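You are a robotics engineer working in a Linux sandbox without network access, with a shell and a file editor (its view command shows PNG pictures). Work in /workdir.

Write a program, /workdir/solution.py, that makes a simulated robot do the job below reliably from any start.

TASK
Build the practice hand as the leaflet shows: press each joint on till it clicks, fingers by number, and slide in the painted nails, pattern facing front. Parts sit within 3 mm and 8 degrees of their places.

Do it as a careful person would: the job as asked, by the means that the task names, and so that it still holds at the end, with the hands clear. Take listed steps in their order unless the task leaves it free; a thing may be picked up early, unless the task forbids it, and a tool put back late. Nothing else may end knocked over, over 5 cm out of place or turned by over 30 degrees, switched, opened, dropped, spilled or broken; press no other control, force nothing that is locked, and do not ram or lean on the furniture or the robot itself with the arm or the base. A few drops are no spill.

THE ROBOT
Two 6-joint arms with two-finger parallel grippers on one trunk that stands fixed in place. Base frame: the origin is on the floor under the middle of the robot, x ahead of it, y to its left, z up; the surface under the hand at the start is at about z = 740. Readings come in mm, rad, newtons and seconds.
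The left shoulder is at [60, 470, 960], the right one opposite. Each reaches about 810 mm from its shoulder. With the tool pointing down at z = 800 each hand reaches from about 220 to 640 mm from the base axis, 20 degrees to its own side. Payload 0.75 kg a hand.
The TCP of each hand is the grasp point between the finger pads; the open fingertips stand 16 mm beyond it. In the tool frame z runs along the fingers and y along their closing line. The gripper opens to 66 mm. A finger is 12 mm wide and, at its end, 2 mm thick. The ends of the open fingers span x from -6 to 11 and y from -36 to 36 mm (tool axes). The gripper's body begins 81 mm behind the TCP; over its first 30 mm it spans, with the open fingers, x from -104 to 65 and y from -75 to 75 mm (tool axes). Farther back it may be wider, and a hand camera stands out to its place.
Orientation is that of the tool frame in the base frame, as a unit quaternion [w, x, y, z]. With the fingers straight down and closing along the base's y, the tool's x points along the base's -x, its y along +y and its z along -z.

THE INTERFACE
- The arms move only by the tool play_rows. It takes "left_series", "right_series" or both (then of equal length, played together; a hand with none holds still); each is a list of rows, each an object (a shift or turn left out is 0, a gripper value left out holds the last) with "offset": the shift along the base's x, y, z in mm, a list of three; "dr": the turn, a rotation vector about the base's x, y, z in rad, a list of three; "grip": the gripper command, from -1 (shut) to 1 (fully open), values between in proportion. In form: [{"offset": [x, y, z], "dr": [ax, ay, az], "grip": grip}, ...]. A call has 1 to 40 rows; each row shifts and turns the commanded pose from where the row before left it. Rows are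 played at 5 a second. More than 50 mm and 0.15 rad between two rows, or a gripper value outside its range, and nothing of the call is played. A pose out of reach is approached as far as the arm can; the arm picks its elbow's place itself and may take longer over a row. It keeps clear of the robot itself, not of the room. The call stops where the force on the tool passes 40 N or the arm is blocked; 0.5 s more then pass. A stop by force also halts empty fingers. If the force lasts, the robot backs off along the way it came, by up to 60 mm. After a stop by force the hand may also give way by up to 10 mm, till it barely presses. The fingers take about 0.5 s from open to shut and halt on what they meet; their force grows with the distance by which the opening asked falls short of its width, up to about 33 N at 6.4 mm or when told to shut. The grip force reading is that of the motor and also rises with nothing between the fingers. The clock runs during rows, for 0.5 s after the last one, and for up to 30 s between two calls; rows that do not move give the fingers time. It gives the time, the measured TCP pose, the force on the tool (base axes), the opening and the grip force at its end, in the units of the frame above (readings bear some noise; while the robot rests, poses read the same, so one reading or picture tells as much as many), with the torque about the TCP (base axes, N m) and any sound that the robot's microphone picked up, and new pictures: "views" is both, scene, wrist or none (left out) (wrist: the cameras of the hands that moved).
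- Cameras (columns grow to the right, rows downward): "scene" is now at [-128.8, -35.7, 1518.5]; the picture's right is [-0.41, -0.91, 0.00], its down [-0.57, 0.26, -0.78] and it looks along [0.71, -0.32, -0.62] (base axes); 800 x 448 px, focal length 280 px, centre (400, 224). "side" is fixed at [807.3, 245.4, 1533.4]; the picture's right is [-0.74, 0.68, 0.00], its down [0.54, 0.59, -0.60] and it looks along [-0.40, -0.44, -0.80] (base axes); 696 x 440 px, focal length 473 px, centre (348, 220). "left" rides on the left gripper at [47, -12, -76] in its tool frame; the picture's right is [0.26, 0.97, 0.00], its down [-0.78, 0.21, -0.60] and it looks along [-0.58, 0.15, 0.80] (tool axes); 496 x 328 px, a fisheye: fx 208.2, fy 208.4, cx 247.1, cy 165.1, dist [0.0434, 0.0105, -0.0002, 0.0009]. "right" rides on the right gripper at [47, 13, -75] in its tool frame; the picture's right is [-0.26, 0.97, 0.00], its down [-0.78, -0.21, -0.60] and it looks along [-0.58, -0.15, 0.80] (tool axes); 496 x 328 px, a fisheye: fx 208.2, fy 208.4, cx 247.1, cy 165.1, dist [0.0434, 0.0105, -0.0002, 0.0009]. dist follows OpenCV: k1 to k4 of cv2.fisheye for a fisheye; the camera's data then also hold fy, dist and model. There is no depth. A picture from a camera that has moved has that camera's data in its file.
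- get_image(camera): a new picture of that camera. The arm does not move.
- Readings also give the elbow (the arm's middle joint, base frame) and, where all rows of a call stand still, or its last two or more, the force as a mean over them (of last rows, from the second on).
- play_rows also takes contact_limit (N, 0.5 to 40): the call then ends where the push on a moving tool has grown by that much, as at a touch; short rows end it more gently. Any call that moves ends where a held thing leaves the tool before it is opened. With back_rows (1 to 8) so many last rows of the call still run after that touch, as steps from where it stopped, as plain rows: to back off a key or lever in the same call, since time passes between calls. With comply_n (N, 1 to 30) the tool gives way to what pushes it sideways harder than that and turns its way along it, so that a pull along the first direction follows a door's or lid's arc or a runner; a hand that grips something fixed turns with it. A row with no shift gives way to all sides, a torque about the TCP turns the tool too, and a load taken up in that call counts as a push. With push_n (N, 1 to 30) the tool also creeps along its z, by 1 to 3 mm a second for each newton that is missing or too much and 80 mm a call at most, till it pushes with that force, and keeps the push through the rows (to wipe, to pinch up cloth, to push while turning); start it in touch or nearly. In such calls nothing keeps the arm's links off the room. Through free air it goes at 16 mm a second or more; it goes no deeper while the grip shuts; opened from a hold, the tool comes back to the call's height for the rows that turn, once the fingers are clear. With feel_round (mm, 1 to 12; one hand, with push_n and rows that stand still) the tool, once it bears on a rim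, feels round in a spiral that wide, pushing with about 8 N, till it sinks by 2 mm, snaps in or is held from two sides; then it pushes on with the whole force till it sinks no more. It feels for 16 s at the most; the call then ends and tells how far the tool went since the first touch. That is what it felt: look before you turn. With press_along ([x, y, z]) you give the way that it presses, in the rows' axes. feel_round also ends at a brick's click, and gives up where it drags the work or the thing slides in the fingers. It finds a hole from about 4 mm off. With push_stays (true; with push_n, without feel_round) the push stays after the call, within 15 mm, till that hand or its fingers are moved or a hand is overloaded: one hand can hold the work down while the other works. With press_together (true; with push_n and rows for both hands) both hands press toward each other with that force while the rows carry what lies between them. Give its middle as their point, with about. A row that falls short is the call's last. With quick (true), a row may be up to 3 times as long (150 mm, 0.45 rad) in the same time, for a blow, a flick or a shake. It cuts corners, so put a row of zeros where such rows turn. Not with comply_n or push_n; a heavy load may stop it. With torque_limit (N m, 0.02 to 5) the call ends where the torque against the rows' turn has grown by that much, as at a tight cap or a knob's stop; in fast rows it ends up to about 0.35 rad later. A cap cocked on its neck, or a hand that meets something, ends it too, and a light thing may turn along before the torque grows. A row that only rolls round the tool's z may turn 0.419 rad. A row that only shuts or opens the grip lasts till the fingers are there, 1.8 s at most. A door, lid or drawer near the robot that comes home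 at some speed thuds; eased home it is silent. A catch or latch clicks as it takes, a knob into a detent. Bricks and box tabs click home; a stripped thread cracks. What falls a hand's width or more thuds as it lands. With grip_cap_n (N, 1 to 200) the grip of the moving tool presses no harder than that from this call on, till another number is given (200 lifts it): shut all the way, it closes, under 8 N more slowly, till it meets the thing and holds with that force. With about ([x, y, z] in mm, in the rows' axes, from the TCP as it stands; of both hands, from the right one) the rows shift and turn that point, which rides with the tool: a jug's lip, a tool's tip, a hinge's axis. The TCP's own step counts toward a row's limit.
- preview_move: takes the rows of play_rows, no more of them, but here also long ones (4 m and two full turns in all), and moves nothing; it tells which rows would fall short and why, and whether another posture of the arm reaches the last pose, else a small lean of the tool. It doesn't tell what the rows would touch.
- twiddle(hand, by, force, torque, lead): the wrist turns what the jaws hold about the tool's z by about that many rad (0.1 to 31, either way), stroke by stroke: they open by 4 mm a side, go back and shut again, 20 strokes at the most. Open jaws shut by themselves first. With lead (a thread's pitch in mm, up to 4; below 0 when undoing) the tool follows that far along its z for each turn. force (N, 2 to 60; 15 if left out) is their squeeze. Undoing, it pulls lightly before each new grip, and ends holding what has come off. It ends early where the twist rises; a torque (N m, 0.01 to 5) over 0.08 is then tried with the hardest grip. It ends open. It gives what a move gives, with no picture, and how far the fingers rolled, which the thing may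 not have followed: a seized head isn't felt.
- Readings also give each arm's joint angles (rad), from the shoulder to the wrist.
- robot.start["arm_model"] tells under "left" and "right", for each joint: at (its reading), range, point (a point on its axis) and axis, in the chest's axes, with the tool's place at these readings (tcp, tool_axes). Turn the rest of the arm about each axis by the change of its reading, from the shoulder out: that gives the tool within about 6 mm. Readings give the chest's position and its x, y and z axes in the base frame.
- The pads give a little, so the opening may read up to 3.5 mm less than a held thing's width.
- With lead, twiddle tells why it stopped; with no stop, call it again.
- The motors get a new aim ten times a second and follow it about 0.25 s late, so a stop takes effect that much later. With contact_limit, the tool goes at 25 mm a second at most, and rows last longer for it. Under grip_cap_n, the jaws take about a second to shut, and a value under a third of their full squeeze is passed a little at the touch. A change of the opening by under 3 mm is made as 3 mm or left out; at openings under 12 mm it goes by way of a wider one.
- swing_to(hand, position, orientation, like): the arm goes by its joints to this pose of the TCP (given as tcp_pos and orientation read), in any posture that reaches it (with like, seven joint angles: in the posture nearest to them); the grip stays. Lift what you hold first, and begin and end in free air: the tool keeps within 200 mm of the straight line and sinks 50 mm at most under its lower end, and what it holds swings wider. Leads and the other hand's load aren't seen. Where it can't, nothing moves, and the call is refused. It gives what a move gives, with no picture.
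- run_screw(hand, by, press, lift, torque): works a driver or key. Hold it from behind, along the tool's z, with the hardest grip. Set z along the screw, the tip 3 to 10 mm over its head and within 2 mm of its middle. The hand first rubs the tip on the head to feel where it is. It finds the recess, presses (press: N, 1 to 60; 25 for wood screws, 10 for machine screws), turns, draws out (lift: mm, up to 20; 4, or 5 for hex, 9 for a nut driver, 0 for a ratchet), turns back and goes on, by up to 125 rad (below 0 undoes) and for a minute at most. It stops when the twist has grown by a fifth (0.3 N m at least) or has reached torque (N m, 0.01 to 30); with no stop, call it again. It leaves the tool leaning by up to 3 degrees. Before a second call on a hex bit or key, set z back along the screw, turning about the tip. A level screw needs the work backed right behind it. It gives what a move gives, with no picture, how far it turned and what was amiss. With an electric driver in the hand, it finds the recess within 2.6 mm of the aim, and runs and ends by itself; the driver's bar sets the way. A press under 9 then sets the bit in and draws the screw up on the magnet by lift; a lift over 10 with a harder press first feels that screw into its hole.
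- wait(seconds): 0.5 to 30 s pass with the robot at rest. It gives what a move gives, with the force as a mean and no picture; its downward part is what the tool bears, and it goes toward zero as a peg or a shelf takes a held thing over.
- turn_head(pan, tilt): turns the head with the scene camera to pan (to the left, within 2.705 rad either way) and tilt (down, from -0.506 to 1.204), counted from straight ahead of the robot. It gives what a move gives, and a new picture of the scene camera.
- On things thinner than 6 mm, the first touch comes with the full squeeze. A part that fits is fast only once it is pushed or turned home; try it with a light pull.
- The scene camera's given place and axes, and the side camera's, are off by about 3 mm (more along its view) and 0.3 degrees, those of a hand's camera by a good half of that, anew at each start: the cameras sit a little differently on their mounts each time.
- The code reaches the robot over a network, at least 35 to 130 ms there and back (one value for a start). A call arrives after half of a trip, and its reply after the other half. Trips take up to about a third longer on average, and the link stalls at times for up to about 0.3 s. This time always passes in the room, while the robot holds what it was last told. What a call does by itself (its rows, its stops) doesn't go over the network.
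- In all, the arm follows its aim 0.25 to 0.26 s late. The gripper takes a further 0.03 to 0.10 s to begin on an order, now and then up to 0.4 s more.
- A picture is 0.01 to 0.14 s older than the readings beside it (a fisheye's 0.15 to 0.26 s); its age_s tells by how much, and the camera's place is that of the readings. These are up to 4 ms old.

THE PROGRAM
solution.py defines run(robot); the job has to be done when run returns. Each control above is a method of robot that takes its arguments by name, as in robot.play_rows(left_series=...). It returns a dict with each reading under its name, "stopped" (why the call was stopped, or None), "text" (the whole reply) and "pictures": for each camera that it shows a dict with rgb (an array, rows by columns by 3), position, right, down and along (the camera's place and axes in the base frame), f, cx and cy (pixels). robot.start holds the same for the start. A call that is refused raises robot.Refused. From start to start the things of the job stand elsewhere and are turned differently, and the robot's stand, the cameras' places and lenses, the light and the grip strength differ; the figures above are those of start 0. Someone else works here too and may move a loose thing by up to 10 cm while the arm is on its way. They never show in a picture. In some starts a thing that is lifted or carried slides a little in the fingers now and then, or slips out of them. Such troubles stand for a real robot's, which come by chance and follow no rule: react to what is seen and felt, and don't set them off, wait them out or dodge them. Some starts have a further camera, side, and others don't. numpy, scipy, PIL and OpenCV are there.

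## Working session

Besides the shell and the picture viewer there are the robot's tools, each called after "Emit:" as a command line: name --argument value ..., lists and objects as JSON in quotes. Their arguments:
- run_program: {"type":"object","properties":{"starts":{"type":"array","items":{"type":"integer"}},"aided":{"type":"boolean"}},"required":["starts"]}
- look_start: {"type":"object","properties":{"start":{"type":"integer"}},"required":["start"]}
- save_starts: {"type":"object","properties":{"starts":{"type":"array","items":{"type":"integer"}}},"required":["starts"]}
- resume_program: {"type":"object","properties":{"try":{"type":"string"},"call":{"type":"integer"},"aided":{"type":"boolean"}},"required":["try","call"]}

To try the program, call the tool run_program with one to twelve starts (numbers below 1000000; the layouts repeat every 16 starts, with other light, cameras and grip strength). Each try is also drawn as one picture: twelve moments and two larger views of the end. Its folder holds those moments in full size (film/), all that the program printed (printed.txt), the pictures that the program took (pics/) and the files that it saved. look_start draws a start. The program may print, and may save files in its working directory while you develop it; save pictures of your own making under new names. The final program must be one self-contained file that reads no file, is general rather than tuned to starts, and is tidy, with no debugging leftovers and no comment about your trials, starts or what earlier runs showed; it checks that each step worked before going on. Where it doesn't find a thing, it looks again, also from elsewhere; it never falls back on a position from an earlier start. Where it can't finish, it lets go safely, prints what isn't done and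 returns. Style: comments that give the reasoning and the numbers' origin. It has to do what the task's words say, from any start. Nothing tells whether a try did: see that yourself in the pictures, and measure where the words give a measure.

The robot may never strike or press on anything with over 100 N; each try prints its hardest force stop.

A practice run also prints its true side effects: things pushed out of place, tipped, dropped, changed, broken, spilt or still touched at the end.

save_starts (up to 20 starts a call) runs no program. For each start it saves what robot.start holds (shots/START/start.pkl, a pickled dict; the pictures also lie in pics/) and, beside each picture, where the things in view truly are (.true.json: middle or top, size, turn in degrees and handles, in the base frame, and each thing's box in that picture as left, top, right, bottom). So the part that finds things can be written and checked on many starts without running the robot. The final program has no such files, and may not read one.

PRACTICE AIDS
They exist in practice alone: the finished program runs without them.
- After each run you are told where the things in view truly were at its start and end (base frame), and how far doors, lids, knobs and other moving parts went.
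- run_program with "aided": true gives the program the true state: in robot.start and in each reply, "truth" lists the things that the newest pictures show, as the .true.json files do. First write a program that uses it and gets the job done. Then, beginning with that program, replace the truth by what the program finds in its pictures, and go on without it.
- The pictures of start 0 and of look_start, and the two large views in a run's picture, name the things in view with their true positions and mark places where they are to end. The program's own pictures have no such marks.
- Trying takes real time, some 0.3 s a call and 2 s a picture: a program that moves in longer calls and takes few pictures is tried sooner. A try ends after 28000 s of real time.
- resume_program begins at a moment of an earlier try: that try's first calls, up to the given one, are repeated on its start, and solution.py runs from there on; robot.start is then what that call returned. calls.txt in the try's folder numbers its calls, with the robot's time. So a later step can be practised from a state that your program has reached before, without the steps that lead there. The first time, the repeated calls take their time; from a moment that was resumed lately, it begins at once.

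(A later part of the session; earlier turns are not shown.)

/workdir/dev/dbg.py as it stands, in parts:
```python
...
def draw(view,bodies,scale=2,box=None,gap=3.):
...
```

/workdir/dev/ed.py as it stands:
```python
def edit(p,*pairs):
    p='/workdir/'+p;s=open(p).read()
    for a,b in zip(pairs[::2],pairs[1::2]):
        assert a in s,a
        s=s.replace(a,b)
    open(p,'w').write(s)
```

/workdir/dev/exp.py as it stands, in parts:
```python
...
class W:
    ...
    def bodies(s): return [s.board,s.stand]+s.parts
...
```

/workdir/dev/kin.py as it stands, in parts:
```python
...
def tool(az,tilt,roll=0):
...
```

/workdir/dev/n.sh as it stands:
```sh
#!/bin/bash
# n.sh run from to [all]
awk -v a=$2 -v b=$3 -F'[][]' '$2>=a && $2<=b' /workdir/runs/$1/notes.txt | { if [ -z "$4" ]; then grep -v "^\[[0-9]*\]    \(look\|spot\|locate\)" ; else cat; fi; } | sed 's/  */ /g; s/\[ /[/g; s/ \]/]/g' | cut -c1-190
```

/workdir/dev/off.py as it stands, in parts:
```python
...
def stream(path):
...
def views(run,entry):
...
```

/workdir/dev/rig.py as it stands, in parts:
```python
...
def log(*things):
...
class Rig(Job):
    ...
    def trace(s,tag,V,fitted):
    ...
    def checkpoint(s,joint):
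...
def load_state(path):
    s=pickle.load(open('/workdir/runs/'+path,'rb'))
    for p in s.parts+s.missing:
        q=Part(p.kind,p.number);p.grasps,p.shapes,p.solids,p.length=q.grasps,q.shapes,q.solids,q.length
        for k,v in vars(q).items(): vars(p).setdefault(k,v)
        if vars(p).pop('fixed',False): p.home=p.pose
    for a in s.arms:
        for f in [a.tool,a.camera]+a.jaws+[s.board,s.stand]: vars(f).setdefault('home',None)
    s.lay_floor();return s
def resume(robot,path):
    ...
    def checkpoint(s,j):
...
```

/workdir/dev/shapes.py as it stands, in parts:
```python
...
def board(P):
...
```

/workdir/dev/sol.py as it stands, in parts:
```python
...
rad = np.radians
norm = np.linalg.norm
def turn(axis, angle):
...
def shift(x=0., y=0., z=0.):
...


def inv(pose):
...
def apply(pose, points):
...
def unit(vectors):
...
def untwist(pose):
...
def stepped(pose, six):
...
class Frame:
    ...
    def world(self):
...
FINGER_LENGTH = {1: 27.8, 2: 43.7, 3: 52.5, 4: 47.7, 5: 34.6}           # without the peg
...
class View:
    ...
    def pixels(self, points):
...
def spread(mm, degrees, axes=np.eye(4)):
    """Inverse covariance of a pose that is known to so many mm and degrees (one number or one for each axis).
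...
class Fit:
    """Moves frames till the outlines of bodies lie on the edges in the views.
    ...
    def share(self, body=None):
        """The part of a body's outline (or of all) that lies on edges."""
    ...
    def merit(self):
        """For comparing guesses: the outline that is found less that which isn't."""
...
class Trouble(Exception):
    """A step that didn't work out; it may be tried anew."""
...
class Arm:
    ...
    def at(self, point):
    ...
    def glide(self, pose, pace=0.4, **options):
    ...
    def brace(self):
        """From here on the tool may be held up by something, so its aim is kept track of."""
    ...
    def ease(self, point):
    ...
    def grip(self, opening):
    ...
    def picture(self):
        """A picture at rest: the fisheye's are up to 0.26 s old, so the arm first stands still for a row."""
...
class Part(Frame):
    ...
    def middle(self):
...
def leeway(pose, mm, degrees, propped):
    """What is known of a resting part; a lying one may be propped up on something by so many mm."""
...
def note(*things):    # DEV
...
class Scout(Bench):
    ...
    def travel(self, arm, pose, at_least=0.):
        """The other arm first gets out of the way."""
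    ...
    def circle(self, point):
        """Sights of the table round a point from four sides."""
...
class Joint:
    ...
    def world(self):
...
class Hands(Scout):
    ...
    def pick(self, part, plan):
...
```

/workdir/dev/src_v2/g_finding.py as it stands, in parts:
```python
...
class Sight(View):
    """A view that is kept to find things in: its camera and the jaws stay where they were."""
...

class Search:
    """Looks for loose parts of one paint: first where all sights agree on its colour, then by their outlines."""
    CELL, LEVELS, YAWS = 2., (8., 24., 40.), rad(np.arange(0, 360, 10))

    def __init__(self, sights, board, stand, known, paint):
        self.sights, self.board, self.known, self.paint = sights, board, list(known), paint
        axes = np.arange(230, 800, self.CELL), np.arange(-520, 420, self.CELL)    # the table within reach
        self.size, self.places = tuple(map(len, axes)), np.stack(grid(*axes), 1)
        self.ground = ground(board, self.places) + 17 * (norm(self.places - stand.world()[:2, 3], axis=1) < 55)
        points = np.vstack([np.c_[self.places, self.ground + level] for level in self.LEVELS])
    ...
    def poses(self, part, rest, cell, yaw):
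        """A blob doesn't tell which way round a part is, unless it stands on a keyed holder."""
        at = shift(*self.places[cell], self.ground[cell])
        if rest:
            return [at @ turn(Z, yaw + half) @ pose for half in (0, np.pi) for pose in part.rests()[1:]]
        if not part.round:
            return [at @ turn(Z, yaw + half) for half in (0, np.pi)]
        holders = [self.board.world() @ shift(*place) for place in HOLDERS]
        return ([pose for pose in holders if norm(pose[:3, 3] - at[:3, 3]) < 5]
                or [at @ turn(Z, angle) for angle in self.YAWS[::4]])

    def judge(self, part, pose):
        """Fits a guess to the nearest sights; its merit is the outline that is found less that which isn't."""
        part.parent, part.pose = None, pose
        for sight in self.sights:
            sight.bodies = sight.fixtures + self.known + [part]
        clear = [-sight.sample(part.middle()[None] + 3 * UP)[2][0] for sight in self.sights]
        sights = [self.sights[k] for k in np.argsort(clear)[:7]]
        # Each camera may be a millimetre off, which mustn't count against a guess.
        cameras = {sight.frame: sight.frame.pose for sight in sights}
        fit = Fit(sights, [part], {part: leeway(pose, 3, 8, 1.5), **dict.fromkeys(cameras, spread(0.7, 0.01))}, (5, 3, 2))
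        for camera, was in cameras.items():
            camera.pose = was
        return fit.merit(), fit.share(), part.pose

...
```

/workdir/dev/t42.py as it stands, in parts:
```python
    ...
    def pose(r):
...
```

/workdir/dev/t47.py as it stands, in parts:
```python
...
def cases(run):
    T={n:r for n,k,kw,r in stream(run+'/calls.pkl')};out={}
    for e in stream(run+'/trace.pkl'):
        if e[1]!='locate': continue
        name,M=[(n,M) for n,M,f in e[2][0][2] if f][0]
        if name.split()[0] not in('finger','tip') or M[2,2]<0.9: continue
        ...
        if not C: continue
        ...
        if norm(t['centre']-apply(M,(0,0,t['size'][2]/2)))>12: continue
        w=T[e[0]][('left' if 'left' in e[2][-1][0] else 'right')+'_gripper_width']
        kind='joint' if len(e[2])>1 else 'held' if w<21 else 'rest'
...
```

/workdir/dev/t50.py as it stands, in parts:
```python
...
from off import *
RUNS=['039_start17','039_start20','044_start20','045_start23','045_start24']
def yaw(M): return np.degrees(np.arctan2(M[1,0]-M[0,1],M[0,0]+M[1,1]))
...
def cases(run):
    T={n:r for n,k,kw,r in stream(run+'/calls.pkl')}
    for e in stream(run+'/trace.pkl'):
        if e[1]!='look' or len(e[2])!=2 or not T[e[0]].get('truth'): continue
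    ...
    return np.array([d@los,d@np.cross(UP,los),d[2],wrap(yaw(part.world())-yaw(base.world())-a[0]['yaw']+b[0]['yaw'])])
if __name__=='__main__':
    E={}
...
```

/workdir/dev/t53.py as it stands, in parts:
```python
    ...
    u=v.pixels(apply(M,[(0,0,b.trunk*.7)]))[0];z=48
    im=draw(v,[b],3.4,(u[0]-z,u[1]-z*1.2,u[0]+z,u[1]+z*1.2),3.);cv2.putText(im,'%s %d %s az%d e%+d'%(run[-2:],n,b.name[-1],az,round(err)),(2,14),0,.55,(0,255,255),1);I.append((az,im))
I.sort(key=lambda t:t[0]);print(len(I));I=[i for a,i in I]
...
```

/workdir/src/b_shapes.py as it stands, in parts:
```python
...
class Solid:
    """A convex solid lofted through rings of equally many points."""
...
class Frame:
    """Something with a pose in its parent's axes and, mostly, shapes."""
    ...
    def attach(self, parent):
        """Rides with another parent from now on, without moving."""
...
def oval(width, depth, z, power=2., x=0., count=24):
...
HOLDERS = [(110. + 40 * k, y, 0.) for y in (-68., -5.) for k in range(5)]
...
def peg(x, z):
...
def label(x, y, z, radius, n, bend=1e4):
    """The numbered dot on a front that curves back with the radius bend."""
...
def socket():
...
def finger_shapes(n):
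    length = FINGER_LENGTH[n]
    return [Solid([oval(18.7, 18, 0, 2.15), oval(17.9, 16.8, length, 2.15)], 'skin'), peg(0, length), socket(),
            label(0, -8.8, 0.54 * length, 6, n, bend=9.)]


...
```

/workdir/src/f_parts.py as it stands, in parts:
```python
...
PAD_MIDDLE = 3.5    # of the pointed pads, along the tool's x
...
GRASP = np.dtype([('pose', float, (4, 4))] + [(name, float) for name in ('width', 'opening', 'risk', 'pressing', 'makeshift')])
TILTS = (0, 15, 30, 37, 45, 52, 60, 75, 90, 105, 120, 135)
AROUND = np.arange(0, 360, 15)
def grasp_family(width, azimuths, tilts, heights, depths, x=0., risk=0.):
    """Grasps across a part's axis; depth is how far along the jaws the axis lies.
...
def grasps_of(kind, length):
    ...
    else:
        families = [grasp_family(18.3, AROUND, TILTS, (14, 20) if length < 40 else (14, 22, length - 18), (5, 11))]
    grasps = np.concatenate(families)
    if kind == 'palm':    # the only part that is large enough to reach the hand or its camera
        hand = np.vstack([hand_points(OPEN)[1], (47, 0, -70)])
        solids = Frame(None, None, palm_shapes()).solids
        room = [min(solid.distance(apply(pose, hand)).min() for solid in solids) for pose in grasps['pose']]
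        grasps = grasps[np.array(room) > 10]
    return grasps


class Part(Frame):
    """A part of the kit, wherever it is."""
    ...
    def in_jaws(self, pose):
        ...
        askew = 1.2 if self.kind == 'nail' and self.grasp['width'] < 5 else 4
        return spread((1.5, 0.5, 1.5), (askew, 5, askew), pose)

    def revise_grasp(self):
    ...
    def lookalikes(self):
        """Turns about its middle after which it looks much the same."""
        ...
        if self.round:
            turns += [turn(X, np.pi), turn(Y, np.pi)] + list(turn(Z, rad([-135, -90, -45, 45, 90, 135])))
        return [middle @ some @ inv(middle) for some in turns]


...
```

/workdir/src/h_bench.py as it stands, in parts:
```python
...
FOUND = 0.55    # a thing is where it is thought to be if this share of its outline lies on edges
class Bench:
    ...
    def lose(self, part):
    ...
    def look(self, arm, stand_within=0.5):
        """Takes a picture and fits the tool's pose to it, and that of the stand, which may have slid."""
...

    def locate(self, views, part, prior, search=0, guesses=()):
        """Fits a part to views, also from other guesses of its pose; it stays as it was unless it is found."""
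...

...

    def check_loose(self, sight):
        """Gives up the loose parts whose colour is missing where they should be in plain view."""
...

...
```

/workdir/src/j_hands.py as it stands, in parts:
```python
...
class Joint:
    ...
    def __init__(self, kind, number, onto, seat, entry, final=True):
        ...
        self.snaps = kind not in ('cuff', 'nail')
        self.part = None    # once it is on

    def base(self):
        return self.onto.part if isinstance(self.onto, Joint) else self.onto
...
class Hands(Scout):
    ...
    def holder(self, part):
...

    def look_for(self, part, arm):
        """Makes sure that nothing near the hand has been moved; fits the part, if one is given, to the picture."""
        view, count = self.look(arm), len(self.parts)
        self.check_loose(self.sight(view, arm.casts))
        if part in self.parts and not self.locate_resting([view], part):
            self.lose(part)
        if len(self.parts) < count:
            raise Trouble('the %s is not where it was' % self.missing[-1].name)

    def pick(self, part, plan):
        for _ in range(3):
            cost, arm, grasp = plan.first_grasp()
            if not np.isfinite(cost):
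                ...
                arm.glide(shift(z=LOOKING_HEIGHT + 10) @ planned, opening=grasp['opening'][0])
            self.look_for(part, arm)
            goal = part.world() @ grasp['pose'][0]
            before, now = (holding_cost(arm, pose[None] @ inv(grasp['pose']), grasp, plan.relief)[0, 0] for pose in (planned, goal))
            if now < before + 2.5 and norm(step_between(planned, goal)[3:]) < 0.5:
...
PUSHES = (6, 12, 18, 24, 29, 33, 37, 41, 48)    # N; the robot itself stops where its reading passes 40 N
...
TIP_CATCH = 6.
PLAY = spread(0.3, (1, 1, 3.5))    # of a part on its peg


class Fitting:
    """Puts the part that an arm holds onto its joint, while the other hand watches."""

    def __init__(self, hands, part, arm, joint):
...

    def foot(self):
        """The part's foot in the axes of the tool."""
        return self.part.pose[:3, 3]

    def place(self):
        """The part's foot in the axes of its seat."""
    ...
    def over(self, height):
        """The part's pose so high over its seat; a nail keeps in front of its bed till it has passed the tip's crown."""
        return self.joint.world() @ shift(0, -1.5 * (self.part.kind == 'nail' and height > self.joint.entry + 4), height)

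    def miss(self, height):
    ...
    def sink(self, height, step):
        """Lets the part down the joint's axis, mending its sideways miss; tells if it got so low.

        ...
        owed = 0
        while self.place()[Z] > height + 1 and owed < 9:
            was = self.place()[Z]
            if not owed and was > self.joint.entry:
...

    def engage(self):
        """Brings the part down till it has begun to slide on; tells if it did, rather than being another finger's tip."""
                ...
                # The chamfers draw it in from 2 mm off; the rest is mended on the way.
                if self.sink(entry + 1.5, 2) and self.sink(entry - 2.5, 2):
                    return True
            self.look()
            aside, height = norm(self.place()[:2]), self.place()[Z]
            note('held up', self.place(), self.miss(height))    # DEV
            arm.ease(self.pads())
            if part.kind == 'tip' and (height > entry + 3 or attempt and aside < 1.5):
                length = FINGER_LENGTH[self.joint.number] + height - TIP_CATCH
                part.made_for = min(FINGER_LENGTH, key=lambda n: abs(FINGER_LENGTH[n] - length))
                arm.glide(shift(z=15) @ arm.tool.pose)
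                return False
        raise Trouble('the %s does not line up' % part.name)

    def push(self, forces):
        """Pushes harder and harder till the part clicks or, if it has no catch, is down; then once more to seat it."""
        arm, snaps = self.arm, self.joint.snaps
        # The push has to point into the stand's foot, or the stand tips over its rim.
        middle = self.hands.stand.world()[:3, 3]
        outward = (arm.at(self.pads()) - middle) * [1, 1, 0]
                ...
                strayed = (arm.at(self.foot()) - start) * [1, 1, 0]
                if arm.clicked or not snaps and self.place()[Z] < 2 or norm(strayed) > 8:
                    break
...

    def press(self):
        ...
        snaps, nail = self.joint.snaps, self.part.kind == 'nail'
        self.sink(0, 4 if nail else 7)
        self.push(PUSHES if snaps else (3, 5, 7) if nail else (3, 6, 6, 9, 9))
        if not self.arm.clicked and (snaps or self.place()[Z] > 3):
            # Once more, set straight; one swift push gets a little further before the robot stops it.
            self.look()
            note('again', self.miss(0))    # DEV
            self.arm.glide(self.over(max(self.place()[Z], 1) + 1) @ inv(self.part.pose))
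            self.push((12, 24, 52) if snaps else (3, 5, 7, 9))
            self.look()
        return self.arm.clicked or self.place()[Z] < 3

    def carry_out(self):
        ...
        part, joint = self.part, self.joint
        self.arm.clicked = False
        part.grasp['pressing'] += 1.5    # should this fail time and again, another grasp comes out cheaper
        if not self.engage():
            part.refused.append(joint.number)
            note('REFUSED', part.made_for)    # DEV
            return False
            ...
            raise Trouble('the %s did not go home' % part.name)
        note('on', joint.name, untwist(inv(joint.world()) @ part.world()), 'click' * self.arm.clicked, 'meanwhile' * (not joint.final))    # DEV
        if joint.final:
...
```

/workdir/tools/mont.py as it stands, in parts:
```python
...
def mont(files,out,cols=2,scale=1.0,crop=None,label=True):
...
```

View /workdir/v/a.png

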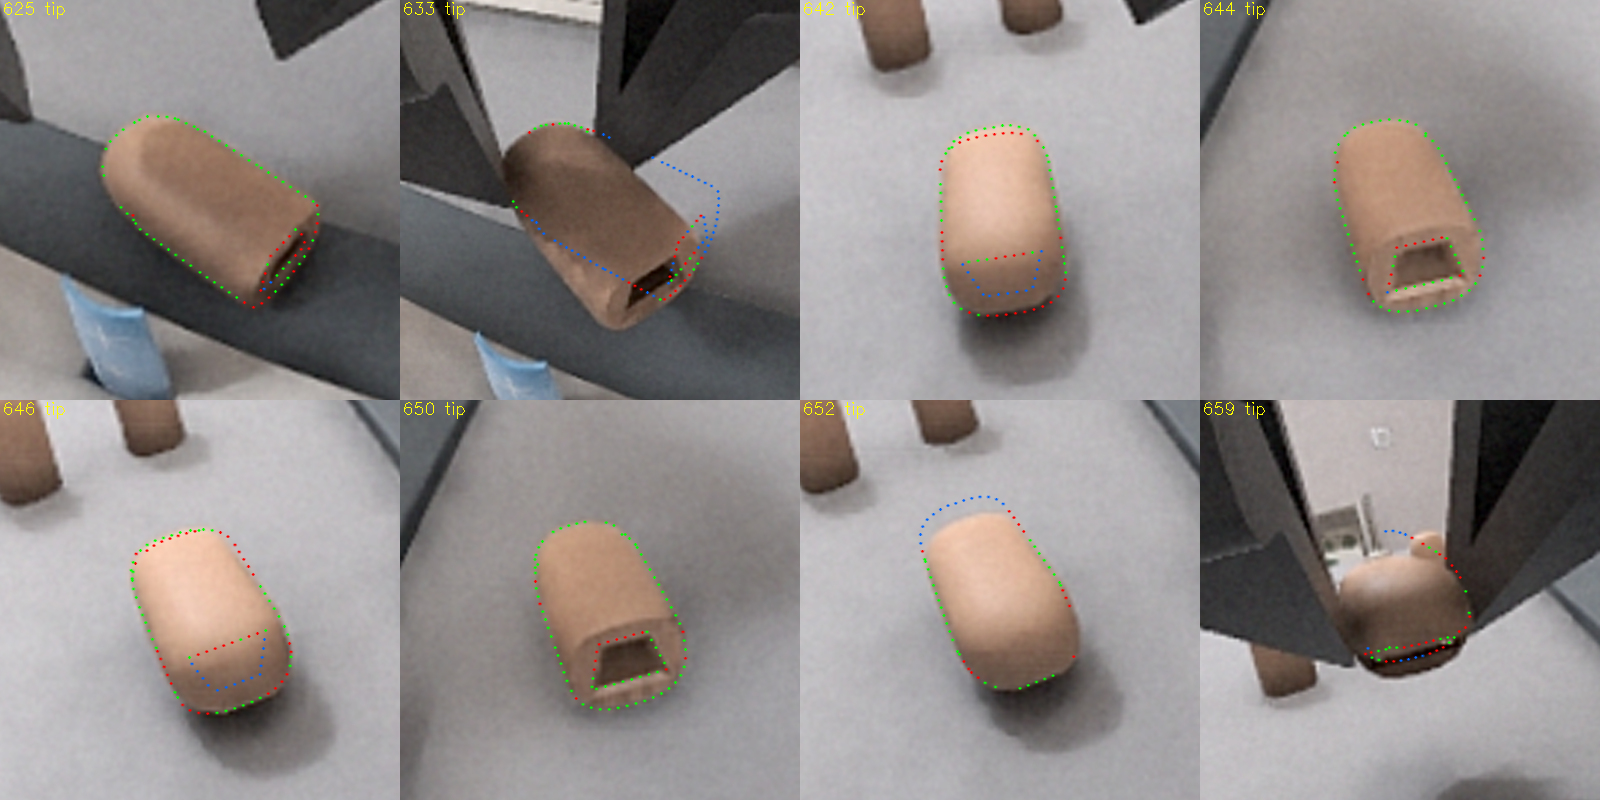

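```bash
cd /workdir; cat > dev/t57.py <<'EOF'
from t50 import *
ALL=RUNS+['040_start20','041_start20','042_start17','043_start20','038_start3','038_start4']
def tips():
    out=[]
    for run in ALL:
        try: T={n:r for n,k,kw,r in stream(run+'/calls.pkl')};E={e[0]:e for e in stream(run+'/trace.pkl') if e[1]=='locate' and len(e[2])==1}
        except Exception: continue
        for n,e in E.items():
            if [nm for nm,M,f in e[2][0][2] if f]!=['tip'] or n not in T: continue
            try: V,(b,)=views(run,e)
            except Exception: continue
            w=T[n][('left' if 'left' in e[2][0][0] else 'right')+'_gripper_width']
            if w<24 and not(run=='045_start23' and n==659): continue
            if run=='045_start23' and n in(642,646): b.pose=b.pose@shift(z=17.5)@turn(X,np.pi)@turn(Z,np.pi)@shift(z=-17.5)
            f=Fit(V,[b],{b:leeway(b.pose,2,8,.4)},(6,4,3,2))
            eye=unit(apply(inv(b.pose),V[0].frame.world()[:3,3])-(0,0,18));out.append((run,n,V,b,b.pose,eye,f.share()))
    return out
if __name__=='__main__':
    D=tips();print(len(D));pick=[0]
    while len(pick)<15: pick.append(int(np.argmax([min(norm(np.r_[abs(d[5][0]),d[5][1:]]-np.r_[abs(D[k][5][0]),D[k][5][1:]]) for k in pick) for d in D])))
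    I=[]
    for k in sorted(pick,key=lambda k:D[k][5][2]):
        run,n,V,b,M,eye,sh=D[k];v=V[0];u=v.pixels(b.middle()[None])[0];z=int(26*208/norm(b.middle()-v.frame.world()[:3,3]))
        im=cv2.resize(draw(v,[b],330/2/z,(u[0]-z,u[1]-z,u[0]+z,u[1]+z),2.5),(330,330));cv2.putText(im,'%s %d %s'%(run[-2:],n,eye.round(1)),(2,14),0,.5,(0,255,255),1);I.append(im)
    mont(I,'v/a.png',5)
EOF
python dev/t57.py
```

```text
57
```

View /workdir/v/a.png

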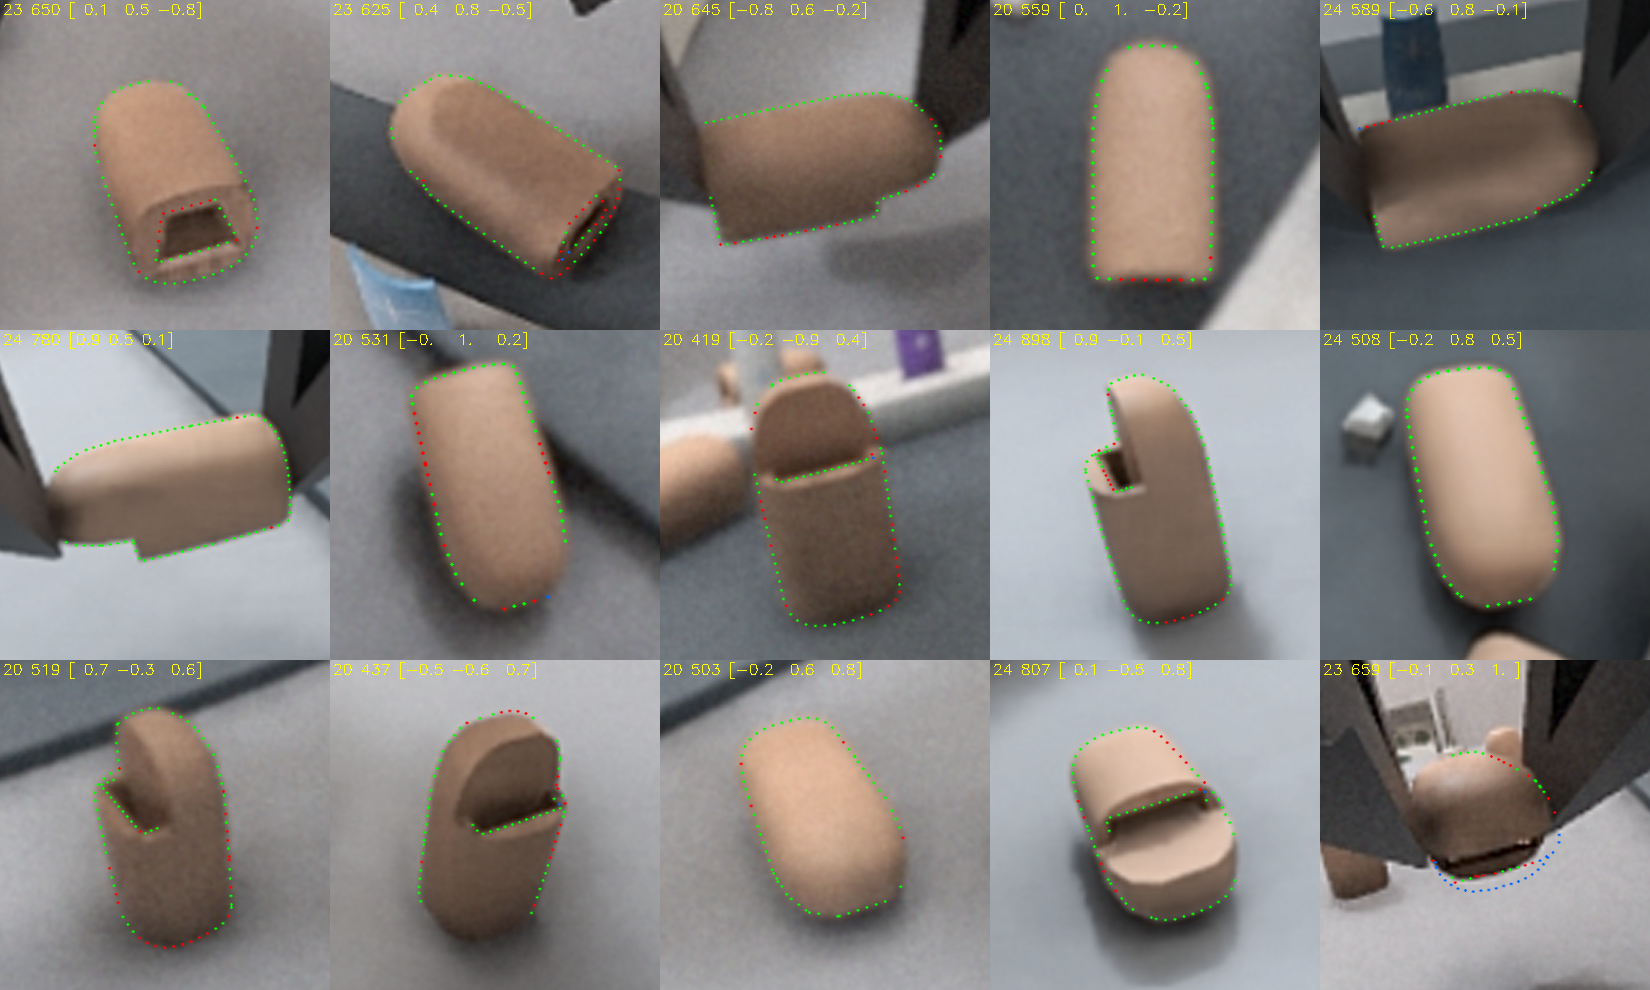

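```bash
cd /workdir; for r in runs/*; do n=$(grep -c "left the tool" $r/notes.txt 2>/dev/null); g=$(grep -c "gripped" $r/notes.txt 2>/dev/null); [ -n "$g" ] && [ "$g" -gt 0 ] && echo "$r picks $g slips $(grep 'TEXT.*left the tool' $r/notes.txt | cut -d' ' -f1 | tr '\n' ' ') gone $(grep -c 'gone\|not where' $r/notes.txt)"; done; ls runs/045_start24; python dev/tr.py 045_start24 790 800 tip; dev/n.sh 045_start24 792 797 all; grep -n "^79[4-6]\b" runs/045_start24/calls.txt | cut -c1-300
```

```text
runs/037_start3 picks 2 slips  gone 1
runs/037_start4 picks 2 slips  gone 1
runs/038_start3 picks 6 slips  gone 0
runs/038_start4 picks 8 slips  gone 0
runs/039_start17 picks 10 slips  gone 0
runs/039_start20 picks 12 slips  gone 0
runs/040_start20 picks 5 slips  gone 0
runs/043_start20 picks 1 slips  gone 0
runs/044_start20 picks 15 slips [905]  gone 0
runs/045_start23 picks 18 slips  gone 0
runs/045_start24 picks 33 slips [795]  gone 0
calls.pkl
calls.txt
film
film.png
notes.txt
pics
printed.txt
s0036.pkl
s0103.pkl
s0148.pkl
s0194.pkl
s0253.pkl
s0334.pkl
s0377.pkl
s0421.pkl
s0464.pkl
s0505.pkl
s0579.pkl
s0664.pkl
s0720.pkl
s0765.pkl
s0797.pkl
s0838.pkl
s0873.pkl
s0939.pkl
s1009.pkl
s1079.pkl
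s1113.pkl
s1148.pkl
solution.py
trace.pkl
790 r 395.3,-166.2,763.1 w27.0 tip 392,-157,749 y-93 t91
792 r 395.6,-165.6,759.6 w18.2 tip 393,-157,749 y-93 t91
793 r 394.4,-165.2,779.5 w18.2 tip 392,-157,769 y-93 t91
794 r 394.3,-165.2,779.5 w18.2 tip 391,-157,769 y-93 t91
795 r 322.3,-211.6,783.7 w0.0 tip 275,-141,749 y-131 t90
797 l 291.4,472.0,1057.6 w66.1 tip 540,25,886 y-82 t0
798 r 286.0,-188.5,893.4 w65.7 tip 275,-141,749 y-131 t90
[792] gripped 18.2 [0.3 0. -0. 0.2 -0.4 0.2] [-2.7 -5. 2.5]
[794] look r board 60/67 stand 16/20 [0.2 -0.5 0.2 0.1 -0.2 0.] stand [-0.2 -1.2 1.8]
[794] locate tip 40/40 [0.1 0.2 0. 1.5 -0.6 0.5] [58, 20, -20, -17, 4, 8, -6, 4, -5, -9]
[794] in hand [0.6 0.2 -0.2 0.8 -1.2 0.1]
[795] TEXT ['stopped in row 12 (right hand): the held thing left the tool; the commanded pose is now the measured one'] stopped in row 12 (right hand): the held
[795] TROUBLE the right hand was stopped: stopped in row 12 (right hand): the held thing left the tool; the commanded pose is now the measured one
[797] ===== tip 4 t=1554
794:794 1549.2 s play_rows
795:795 1552.6 s play_rows
796:796 1554.0 s play_rows
```

```bash
cd /workdir; rm -rf dev/src_v3; cp -r src dev/src_v3; python - <<'EOF'
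import sys;sys.path.insert(0,'dev')
from ed import edit
edit('src/b_shapes.py',"""    return [Solid([oval(18.7, 18, 0, 2.15), oval(17.9, 16.8, length, 2.15)], 'skin'), peg(0, length), socket(),
            label(0, -8.8, 0.54 * length, 6, n, bend=9.)]""","""    return [Solid([oval(18.5, 17.8, 0, 2.15), oval(17.7, 16.6, length, 2.15)], 'skin'), peg(0, length), socket(),
            label(0, -9.3, 0.55 * length, 6, n, bend=9.4)]""")
edit('src/f_parts.py',"""    else:
        families = [grasp_family(18.3, AROUND, TILTS, (14, 20) if length < 40 else (14, 22, length - 18), (5, 11))]
    grasps = np.concatenate(families)
""","""    else:
        families = [grasp_family(18.3, AROUND, TILTS, (14, 20) if length < 40 else (14, 22, length - 18), (5, 11))]
    grasps = np.concatenate(families)
    if kind == 'tip':    # it is squarish, and may roll toward its flats unseen as the jaws shut
        off_flats = np.abs(2 * grasps['pose'][:, X, Y] * grasps['pose'][:, Y, Y])
        grasps['pressing'] += 2.5 * off_flats
        grasps['risk'] += 0.4 * off_flats
""",
"""        return spread((1.5, 0.5, 1.5), (askew, 5, askew), pose)
""","""        rolling = np.diag([0, 0, 0, 0, 0, rad(6) ** 2 * self.round])
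        return np.linalg.inv(np.linalg.inv(spread((1.5, 0.5, 1.5), (askew, 5, askew), pose)) + rolling)
""",
"list(turn(Z, rad([-135, -90, -45, 45, 90, 135])))","list(turn(Z, rad([-135, -90, -50, -25, 25, 50, 90, 135])))")
edit('src/g_finding.py',"""class Search:
""","""def holder_under(board, place):
    \"\"\"The pose of the keyed holder that is at a place, if there is one.\"\"\"
    return next((pose for pose in board.world() @ shift(*np.transpose(HOLDERS)) if norm(pose[:3, 3] - place) < 5), None)


def fit_guess(views, part, pose, prior, reaches=(6, 4, 3, 2), search=0):
    \"\"\"Fits a part from a guess. The camera of a kept sight may be a millimetre off, which mustn't count against it.\"\"\"
    part.pose = pose
    cameras = {view.frame: view.frame.pose for view in views if isinstance(view, Sight)}
    fit = Fit(views, [part], {part: prior, **dict.fromkeys(cameras, spread(0.7, 0.01))}, reaches, search)
    for camera, was in cameras.items():
        camera.pose = was
    return fit


class Search:
""",
"""        holders = [self.board.world() @ shift(*place) for place in HOLDERS]
        return ([pose for pose in holders if norm(pose[:3, 3] - at[:3, 3]) < 5]
                or [at @ turn(Z, angle) for angle in self.YAWS[::4]])
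""","""        holder = holder_under(self.board, at[:3, 3])
        return at @ turn(Z, self.YAWS[::4]) if holder is None else [holder]
""",
"""        # Each camera may be a millimetre off, which mustn't count against a guess.
        cameras = {sight.frame: sight.frame.pose for sight in sights}
        fit = Fit(sights, [part], {part: leeway(pose, 3, 8, 1.5), **dict.fromkeys(cameras, spread(0.7, 0.01))}, (5, 3, 2))
        for camera, was in cameras.items():
            camera.pose = was
""","""        degrees = 8 if holder_under(self.board, pose[:3, 3]) is None else 2
        fit = fit_guess(sights, part, pose, leeway(pose, 3, degrees, 1.5), (5, 3, 2))
""")
s=open('src/h_bench.py').read()
a=s.index("    def locate(self, views");b=s.index("    def check_loose")
s=s[:a]+'''    def locate(self, views, part, prior, search=0, turns=()):
        """Fits a part to views, also after each of some turns in its own axes; it stays as it was unless it is found."""
        before, home, fits = part.pose, part.home, []

        def attempt(pose, back):
            part.home = None if fits else home
            fit = fit_guess(views, part, pose, prior(pose), search=search)
            # The farther a guess has turned, the more clearly it has to be better.
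            turned = min(1, norm(untwist(inv(before) @ part.pose)[3:]) / (np.pi / 2))
            fits.append((fit.merit() - turned * (10 + 0.2 * fit.tried.sum()) - 2 * bool(fits), fit, part.pose, back))
            return max(fits, key=lambda entry: entry[0])[1:]

        fit, pose, back = attempt(before, None)
        hidden = fit.tried.sum() < 25    # too little of it is in view to doubt it
        for some in () if hidden else turns:
            fit, pose, back = attempt(before @ some, inv(some))
        if back is not None:    # that guess may only have had more luck in finding the place
            fit, pose, _ = attempt(pose @ back, None)
        found = fit.share() >= FOUND
        part.pose = pose    # DEV
        self.located(views, part, fits, fit, before)    # DEV
        part.pose = pose if found else before
        part.home = pose if found and home is not None and fit is not fits[0][1] else home
        return found or hidden

    def locate_resting(self, view, part, earlier=()):
        """Which way round the part is, is judged with earlier sights of it; where it is, by the view alone."""
        def prior(pose):
            if not part.round or holder_under(self.board, pose[:3, 3]) is not None:
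                return leeway(pose, 2, 3 if part.round else 5, 0.4)
            return leeway(pose, 2, 8 if abs(pose[Z, Z]) < 0.7 else 20, 0.4)

        turns = part.lookalikes() if part.round else ()
        if earlier and turns:
            for sight in earlier:
                sight.bodies = sight.fixtures + self.parts
            self.locate([view, *earlier], part, prior, 12, turns)
        return self.locate([view], part, prior, 12, () if earlier else turns)

    def locate_load(self, views, part, doubt=False):
        """Fits how the part lies in the jaws; it may have slid along them, swung between them or been set square."""
        if self.locate(views, part, part.in_jaws, 0, part.lookalikes() if doubt and part.round else ()):
            return True
        turns = list(turn(Y, rad([-45, -30, -15, 15, 30, 45])))
        if part.grasp['makeshift']:
            turns += list(turn(Z, rad([-45, -30, -15, 15, 30, 45])))
        pads = inv(part.pose) @ shift(PAD_MIDDLE, 0, 12 if part.grasp['makeshift'] else 8)
        return self.locate(views, part, lambda pose: spread((5, 0.5, 5), (4, 10, 6), pose), 24, pads @ turns @ inv(pads))

'''+s[b:]
open('src/h_bench.py','w').write(s)
edit('src/j_hands.py',"""    def look_for(self, part, arm):
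        \"\"\"Makes sure that nothing near the hand has been moved; fits the part, if one is given, to the picture.\"\"\"
        view, count = self.look(arm), len(self.parts)
        self.check_loose(self.sight(view, arm.casts))
        if part in self.parts and not self.locate_resting([view], part):
            self.lose(part)
        if len(self.parts) < count:
            raise Trouble('the %s is not where it was' % self.missing[-1].name)

    def pick(self, part, plan):
        for _ in range(3):
""","""    def look_for(self, part, arm, earlier=()):
        \"\"\"Makes sure that nothing near the hand has been moved; fits the part, if one is given, to the picture.\"\"\"
        view, count = self.look(arm), len(self.parts)
        sight = self.sight(view, arm.casts)
        self.check_loose(sight)
        if part in self.parts and not self.locate_resting(view, part, earlier):
            self.lose(part)
        if len(self.parts) < count:
            raise Trouble('the %s is not where it was' % self.missing[-1].name)
        return sight

    def pick(self, part, plan):
        sights = []
        for _ in range(4):
""",
"""            self.look_for(part, arm)
            goal = part.world() @ grasp['pose'][0]
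            before, now""","""            sights.append(self.look_for(part, arm, sights))
            goal = part.world() @ grasp['pose'][0]
            before, now""",
"""            self.look_for(part, arm)
            goal = part.world() @ grasp['pose'][0]
            arm.lower""","""            self.look_for(part, arm, sights)
            goal = part.world() @ grasp['pose'][0]
            arm.lower""")
EOF
python dev/build.py; cat > dev/t58.py <<'EOF'
"""locate_resting offline from the poses that the run started from"""
from t50 import *
class B(Bench):
    def __init__(s): pass
    def located(s,views,part,fits,fit,before): print('    ',len(views),'%d/%d'%(fit.hits.sum(),fit.tried.sum()),fmt(untwist(inv(before)@part.pose)),[int(f[0]) for f in fits])
run='045_start23';E={}
for e in stream(run+'/trace.pkl'):
    if e[1]=='locate': E.setdefault(e[0],e)
ref=views(run,E[650])[1][0].pose;part=Part('tip');b=B();earlier=[]
part.pose=shift(390,-160,748.8)@inv(shift(*apply(ref,(0,0,17.6))))@ref;part.pose=stepped(part.pose,np.r_[2,-4,0,0,0,rad(20)])
for n in(642,644,646,652):
    (v,),(q,)=views(run,E[n]);v.bodies=[part if x is q else x for x in v.bodies];b.board=v.bodies[0];b.parts=v.bodies[2:-4]
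    t=time.time();print(n,b.locate_resting(v,part,earlier),fmt(untwist(inv(ref)@part.pose)),'%.1f s'%(time.time()-t))
    earlier.append(Sight(v,v.bodies[:2],v.bodies[-4:],[]))
(v,),(q,)=views(run,E[633]);B_=v.bodies;tool=Frame((B_[-4].pose+B_[-3].pose)/2);q.attach(tool);q.grasp=np.zeros(1,GRASP);q.grasp['makeshift']=1;q.grasp['width']=20;q.home=q.pose
print(b.locate_load([v],q,True))
EOF
python dev/t58.py | sed 's/  */ /g'
```

```text
 1 12/46 [ 2. 0.1 -1.5 -8.7 -5.4 3.8] [-24, -54, -38, -52, -45, -71, -45, -42, -31, -43, -48, -47]
642 False [-4.5 -2.3 11.4 -0.7 19.9 -1.4] 0.4 s
 2 107/112 [ 6.4 -0.8 -5.9 -0.7 -19.9 -5.5] [-11, -70, -72, -64, -92, -36, -49, -55, 79, -24, -55, -89, 92]
 1 69/71 [-0.2 0. -0.1 0.2 0.6 7.5] [64]
644 True [-0.7 -3.2 3.6 -2.3 0.8 0.9] 0.9 s
 3 159/160 [-0.3 -0.3 0.6 -0.8 -0.2 0.2] [157, 45, 30, 47, -27, 18, 29, 129, 149, 23, 12, -25]
 1 47/47 [-0.1 0.1 0.9 -1.4 -0.3 -0.2] [46]
646 True [-1.1 -3.3 5.1 -4.6 0.3 1. ] 1.2 s
 4 208/208 [ 0.2 -0.2 -0.6 0.9 0.3 0.2] [207, 62, 41, 67, -32, 22, 53, 183, 200, 35, -5, -26]
 1 48/48 [-0. 0.1 0.8 -1.2 -0.4 -0.2] [47]
652 True [-0.9 -3.5 5.3 -4.9 0.2 1. ] 1.6 s
 1 20/67 [ 0.3 0.1 -0.5 -0.9 0.8 -2.5] [-27, -66, -64, -44, -68, -66, -42, -39, -36, -47, -43, -64]
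 1 75/86 [ 8.3 -0.6 0.6 -4. -15.6 4.6] [-22, -7, -6, -20, -29, -48, -59, -53, -45, -30, 56, -25, -56, -18]
True
```

```bash
cd /workdir; python - <<'EOF'
import sys;sys.path.insert(0,'dev')
from ed import edit
edit('src/j_hands.py',"""        self.part = None    # once it is on
""","""        self.part = None    # once it is on
        self.misses = 0     # how often a part hasn't gone on though it looked in line
""",
"""PLAY = spread(0.3, (1, 1, 3.5))    # of a part on its peg
""","""PLAY = spread(0.3, (1, 1, 3.5))    # of a part on its peg
# What is tried after each miss, by the x, y (mm) and turn (degrees) that are hardest to see. A peg
# draws a part in from 2 mm and 5 degrees off.
ROUND_TRIES = ((0, 0, 0), (0, 0, 0), (0, 0, 8), (0, 0, -8), (0, 0, 15), (0, 0, -15))
FLAT_TRIES = ((0, 0, 0), (0, 0, 0), (1.3, 0, 0), (-1.3, 0, 0), (0, 1.2, 0), (0, -1.2, 0))
""",
"""    def foot(self):
""","""    def clicked(self):
        return any(arm.clicked for arm in self.hands.arms)

    def foot(self):
""",
"""        return self.joint.world() @ shift(0, -1.5 * (self.part.kind == 'nail' and height > self.joint.entry + 4), height)
""","""        tries = ROUND_TRIES if self.part.round else FLAT_TRIES
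        x, y, spin = tries[self.joint.misses % len(tries)]
        y -= 1.5 * (self.part.kind == 'nail' and height > self.joint.entry + 4)
        return self.joint.world() @ shift(x, y, height) @ turn(Z, rad(spin))
""",
"""        while self.place()[Z] > height + 1 and owed < 9:
""","""        while self.place()[Z] > height + 1 and owed < 9 and not self.clicked():
""",
"""                if self.sink(entry + 1.5, 2) and self.sink(entry - 2.5, 2):
                    return True
            self.look()
            aside, height = norm(self.place()[:2]), self.place()[Z]
            note('held up', self.place(), self.miss(height))    # DEV
            arm.ease(self.pads())
            if part.kind == 'tip' and (height > entry + 3 or attempt and aside < 1.5):
                length = FINGER_LENGTH[self.joint.number] + height - TIP_CATCH
                part.made_for = min(FINGER_LENGTH, key=lambda n: abs(FINGER_LENGTH[n] - length))
                arm.glide(shift(z=15) @ arm.tool.pose)
                return False
        raise Trouble('the %s does not line up' % part.name)
""","""                if self.sink(entry + 1.5, 2) and self.sink(entry - 2.5, 2):
                    return True
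            if self.clicked():
                return True
            self.look()
            aside, height = norm(self.place()[:2]), self.place()[Z]
            note('held up', self.place(), self.miss(height))    # DEV
            arm.ease(self.pads())
            if part.kind == 'tip' and (height > entry + 3 or attempt and height > entry + 0.7 and aside < 1.5):
                length = FINGER_LENGTH[self.joint.number] + height - TIP_CATCH
                part.made_for = min(FINGER_LENGTH, key=lambda n: abs(FINGER_LENGTH[n] - length))
                break
            self.joint.misses += 1
        arm.glide(shift(z=15) @ arm.tool.pose)
        if part.kind != 'tip':
            raise Trouble('the %s does not line up' % part.name)
        return False
""",
"if arm.clicked or not snaps and self.place()[Z] < 2","if self.clicked() or not snaps and self.place()[Z] < 2",
"""        self.sink(0, 4 if nail else 7)
        self.push(PUSHES if snaps else (3, 5, 7) if nail else (3, 6, 6, 9, 9))
        if not self.arm.clicked and (snaps or self.place()[Z] > 3):
            # Once more, set straight; one swift push gets a little further before the robot stops it.
            self.look()
            note('again', self.miss(0))    # DEV
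            self.arm.glide(self.over(max(self.place()[Z], 1) + 1) @ inv(self.part.pose))
            self.push((12, 24, 52) if snaps else (3, 5, 7, 9))
            self.look()
        return self.arm.clicked or self.place()[Z] < 3
""","""        for attempt in range(2 if snaps else 4):
            if attempt:    # once more, set straight
                self.look()
                note('again', self.miss(0))    # DEV
                self.arm.glide(self.over(max(self.place()[Z], 1) + 1) @ inv(self.part.pose))
                self.arm.brace()
            self.sink(0, 4 if nail else 7)
            # One swift push gets a little further before the robot stops it.
            self.push(((12, 24, 52) if attempt else PUSHES) if snaps else (3, 5, 7) if nail else (3, 6, 9))
            if self.clicked() if snaps else self.place()[Z] < 2.5:
                return True
        self.joint.misses = max(self.joint.misses + 1, 2)
        return False
""",
"""        self.arm.clicked = False
        part.grasp['pressing'] += 1.5    # should this fail time and again, another grasp comes out cheaper
        if not self.engage():
            part.refused.append(joint.number)
""","""        for arm in self.hands.arms:
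            arm.clicked = False
        part.grasp['pressing'] += 2    # should this fail time and again, another grasp comes out cheaper
        if not self.engage():
            part.refused.append(joint.number)
            joint.misses = 0
""",
"'click' * self.arm.clicked","'click' * self.clicked()")
EOF
python dev/build.py; sed -n '/def engage/,/def push/p' src/j_hands.py; cat dev/build.py; ls runs/044_start20/film | head -20
```

```text
    def engage(self):
        """Brings the part down till it has begun to slide on; tells if it did, rather than being another finger's tip."""
        part, arm, entry = self.part, self.arm, self.joint.entry
        self.hands.travel(arm, self.over(self.free + 16) @ inv(part.pose))
        self.hands.look(arm, 2)
        arm.glide(self.over(self.free + 16) @ inv(part.pose))
        self.hands.watch(arm, self.over(entry + 6)[:3, 3])
        for attempt in range(5):
            self.hover(not attempt)
            arm.lower(self.foot(), self.over(self.free + 5.5)[:3, 3], 1.2)
            arm.brace()
            if self.sink(entry + 5.5, 3):
                self.look()
                miss = self.miss(entry + 5.5)
                note('check', miss)    # DEV
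                if norm(miss[:2]) > 3.5 or norm(miss[3:]) > rad(4.5):
                    continue
                # The chamfers draw it in from 2 mm off; the rest is mended on the way.
                if self.sink(entry + 1.5, 2) and self.sink(entry - 2.5, 2):
                    return True
            if self.clicked():
                return True
            self.look()
            aside, height = norm(self.place()[:2]), self.place()[Z]
            note('held up', self.place(), self.miss(height))    # DEV
            arm.ease(self.pads())
            if part.kind == 'tip' and (height > entry + 3 or attempt and height > entry + 0.7 and aside < 1.5):
                length = FINGER_LENGTH[self.joint.number] + height - TIP_CATCH
                part.made_for = min(FINGER_LENGTH, key=lambda n: abs(FINGER_LENGTH[n] - length))
                break
            self.joint.misses += 1
        arm.glide(shift(z=15) @ arm.tool.pose)
        if part.kind != 'tip':
            raise Trouble('the %s does not line up' % part.name)
        return False

    def push(self, forces):
import glob,sys
def source(): return ''.join(open(f).read() for f in sorted(glob.glob('/workdir/src/[a-z]_*.py')))
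if __name__=='__main__':
    open('/workdir/dev/sol.py','w').write(source())
00_824s.png
01_915s.png
02_1023s.png
03_1136s.png
04_1264s.png
05_1403s.png
06_1556s.png
07_1727s.png
08_1918s.png
09_2130s.png
10_2365s.png
11_2540s.png
```

```bash
cd /workdir; python - <<'EOF'
import sys;sys.path.insert(0,'dev')
from ed import edit
edit('src/j_hands.py',"""            note('held up', self.place(), self.miss(height))    # DEV
""","""            note('held up', self.place(), self.miss(height))    # DEV
            if height < entry - 1.5:
                return True
""")
EOF
python dev/build.py; cat > dev/x43.py <<'EOF'
from rig import *
def experiment(robot,path):
    job=resume(robot,path)
    try:
        joint=job.stations[7];nails=[p for p in job.parts if p.kind=='nail'];drops=[]
        for nail,(x,y,z,tilt) in zip(nails,((400,-230,770,40),(400,-80,775,-40),(520,-245,790,50),(330,-170,800,10),(410,-320,780,-30))):
            plan=job.plan(nail,joint);job.pick(nail,plan);arm=job.holder(nail)
            job.travel(arm,shift(x,y,z)@turn(Z,rad(-90))@turn(X,rad(tilt))@inv(nail.pose));arm.glide(shift(x,y,z)@turn(Z,rad(-90))@turn(X,rad(tilt))@inv(nail.pose))
            arm.grip(30);job.lose(nail);drops.append(nail.last_seen);log('dropped',nail.name)
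        for p in drops: job.circle(p)
        job.checkpoint(joint)
    except Exception: print(traceback.format_exc()[-900:])
EOF
cat > solution.py <<'EOF'
import sys; sys.path.insert(0,'/workdir/dev')
from x43 import experiment
def run(robot): experiment(robot,'045_start24/s0036.pkl')
EOF
python - <<'EOF'
import sys;sys.path.insert(0,'/workdir/dev')
from ed import edit
edit('/workdir/dev/rig.py',"""    for a in s.arms:
        for f in [a.tool""","""    for j in s.joints+s.stations: vars(j).setdefault('misses',0)
    for a in s.arms:
        for f in [a.tool""")
EOF
```

```text
Traceback (most recent call last):
  File "<stdin>", line 3, in <module>
  File "/workdir/dev/ed.py", line 2, in edit
    p='/workdir/'+p;s=open(p).read()
                      ~~~~^^^
FileNotFoundError: [Errno 2] No such file or directory: '/workdir//workdir/dev/rig.py'
```

Emit:
resume_program --try "045_start24" --call 36 --aided true

```text
start 24: the program ran to its end; ended at 341 s after 110 calls; force stops 0; side effects: none; picture: runs/046_start24/film.png
truly, at the start (base frame, mm): wrist cuff middle [485.0, 155.0, 759.0], turned 166.0 degrees; painted nail middle [605.0, -238.0, 769.0], turned -90.0 degrees; painted nail middle [605.0, -198.0, 769.0], turned -90.0 degrees; painted nail middle [605.0, -158.0, 769.0], turned -90.0 degrees; painted nail middle [605.0, -278.0, 769.0], turned -90.0 degrees; practice palm middle [588.0, 138.0, 795.0], turned -90.0 degrees; practice thumb middle [458.0, -363.0, 748.0], turned 130.0 degrees; practice fingertip middle [581.0, -202.0, 757.0], turned 1.0 degrees; practice finger middle [475.0, -158.0, 774.0], turned -90.0 degrees; practice fingertip middle [560.0, -162.0, 757.0], turned 41.0 degrees; practice finger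 middle [475.0, -318.0, 779.0], turned -90.0 degrees; practice fingertip middle [518.0, 50.0, 757.0], turned 162.0 degrees; practice finger middle [475.0, -198.0, 776.0], turned -90.0 degrees; practice fingertip middle [688.0, -198.0, 749.0], turned -179.0 degrees; practice finger middle [475.0, -238.0, 770.0], turned -90.0 degrees; practice fingertip middle [561.0, -277.0, 757.0], turned -116.0 degrees
truly, at the end (base frame, mm): wrist cuff middle [485.0, 155.0, 759.0], turned 166.0 degrees; painted nail middle [484.0, -253.0, 749.0], turned -64.0 degrees; painted nail middle [457.0, -327.0, 749.0], turned -151.0 degrees; painted nail middle [420.0, -115.0, 745.0], turned 88.0 degrees; painted nail middle [382.0, -229.0, 741.0], turned -92.0 degrees; painted nail middle [313.0, -165.0, 741.0], turned -90.0 degrees; practice palm middle [588.0, 138.0, 795.0], turned -90.0 degrees; practice thumb middle [458.0, -363.0, 748.0], turned 130.0 degrees; practice fingertip middle [580.0, -202.0, 757.0], turned 1.0 degrees; practice finger middle [474.0, -158.0, 774.0], turned -90.0 degrees; practice fingertip middle [560.0, -162.0, 757.0], turned 41.0 degrees; practice finger middle [474.0, -318.0, 779.0], turned -90.0 degrees; practice fingertip middle [518.0, 50.0, 757.0], turned 162.0 degrees; practice finger middle [474.0, -198.0, 776.0], turned -90.0 degrees; practice fingertip middle [688.0, -198.0, 749.0], turned -179.0 degrees; practice finger middle [474.0, -238.0, 770.0], turned -90.0 degrees
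```

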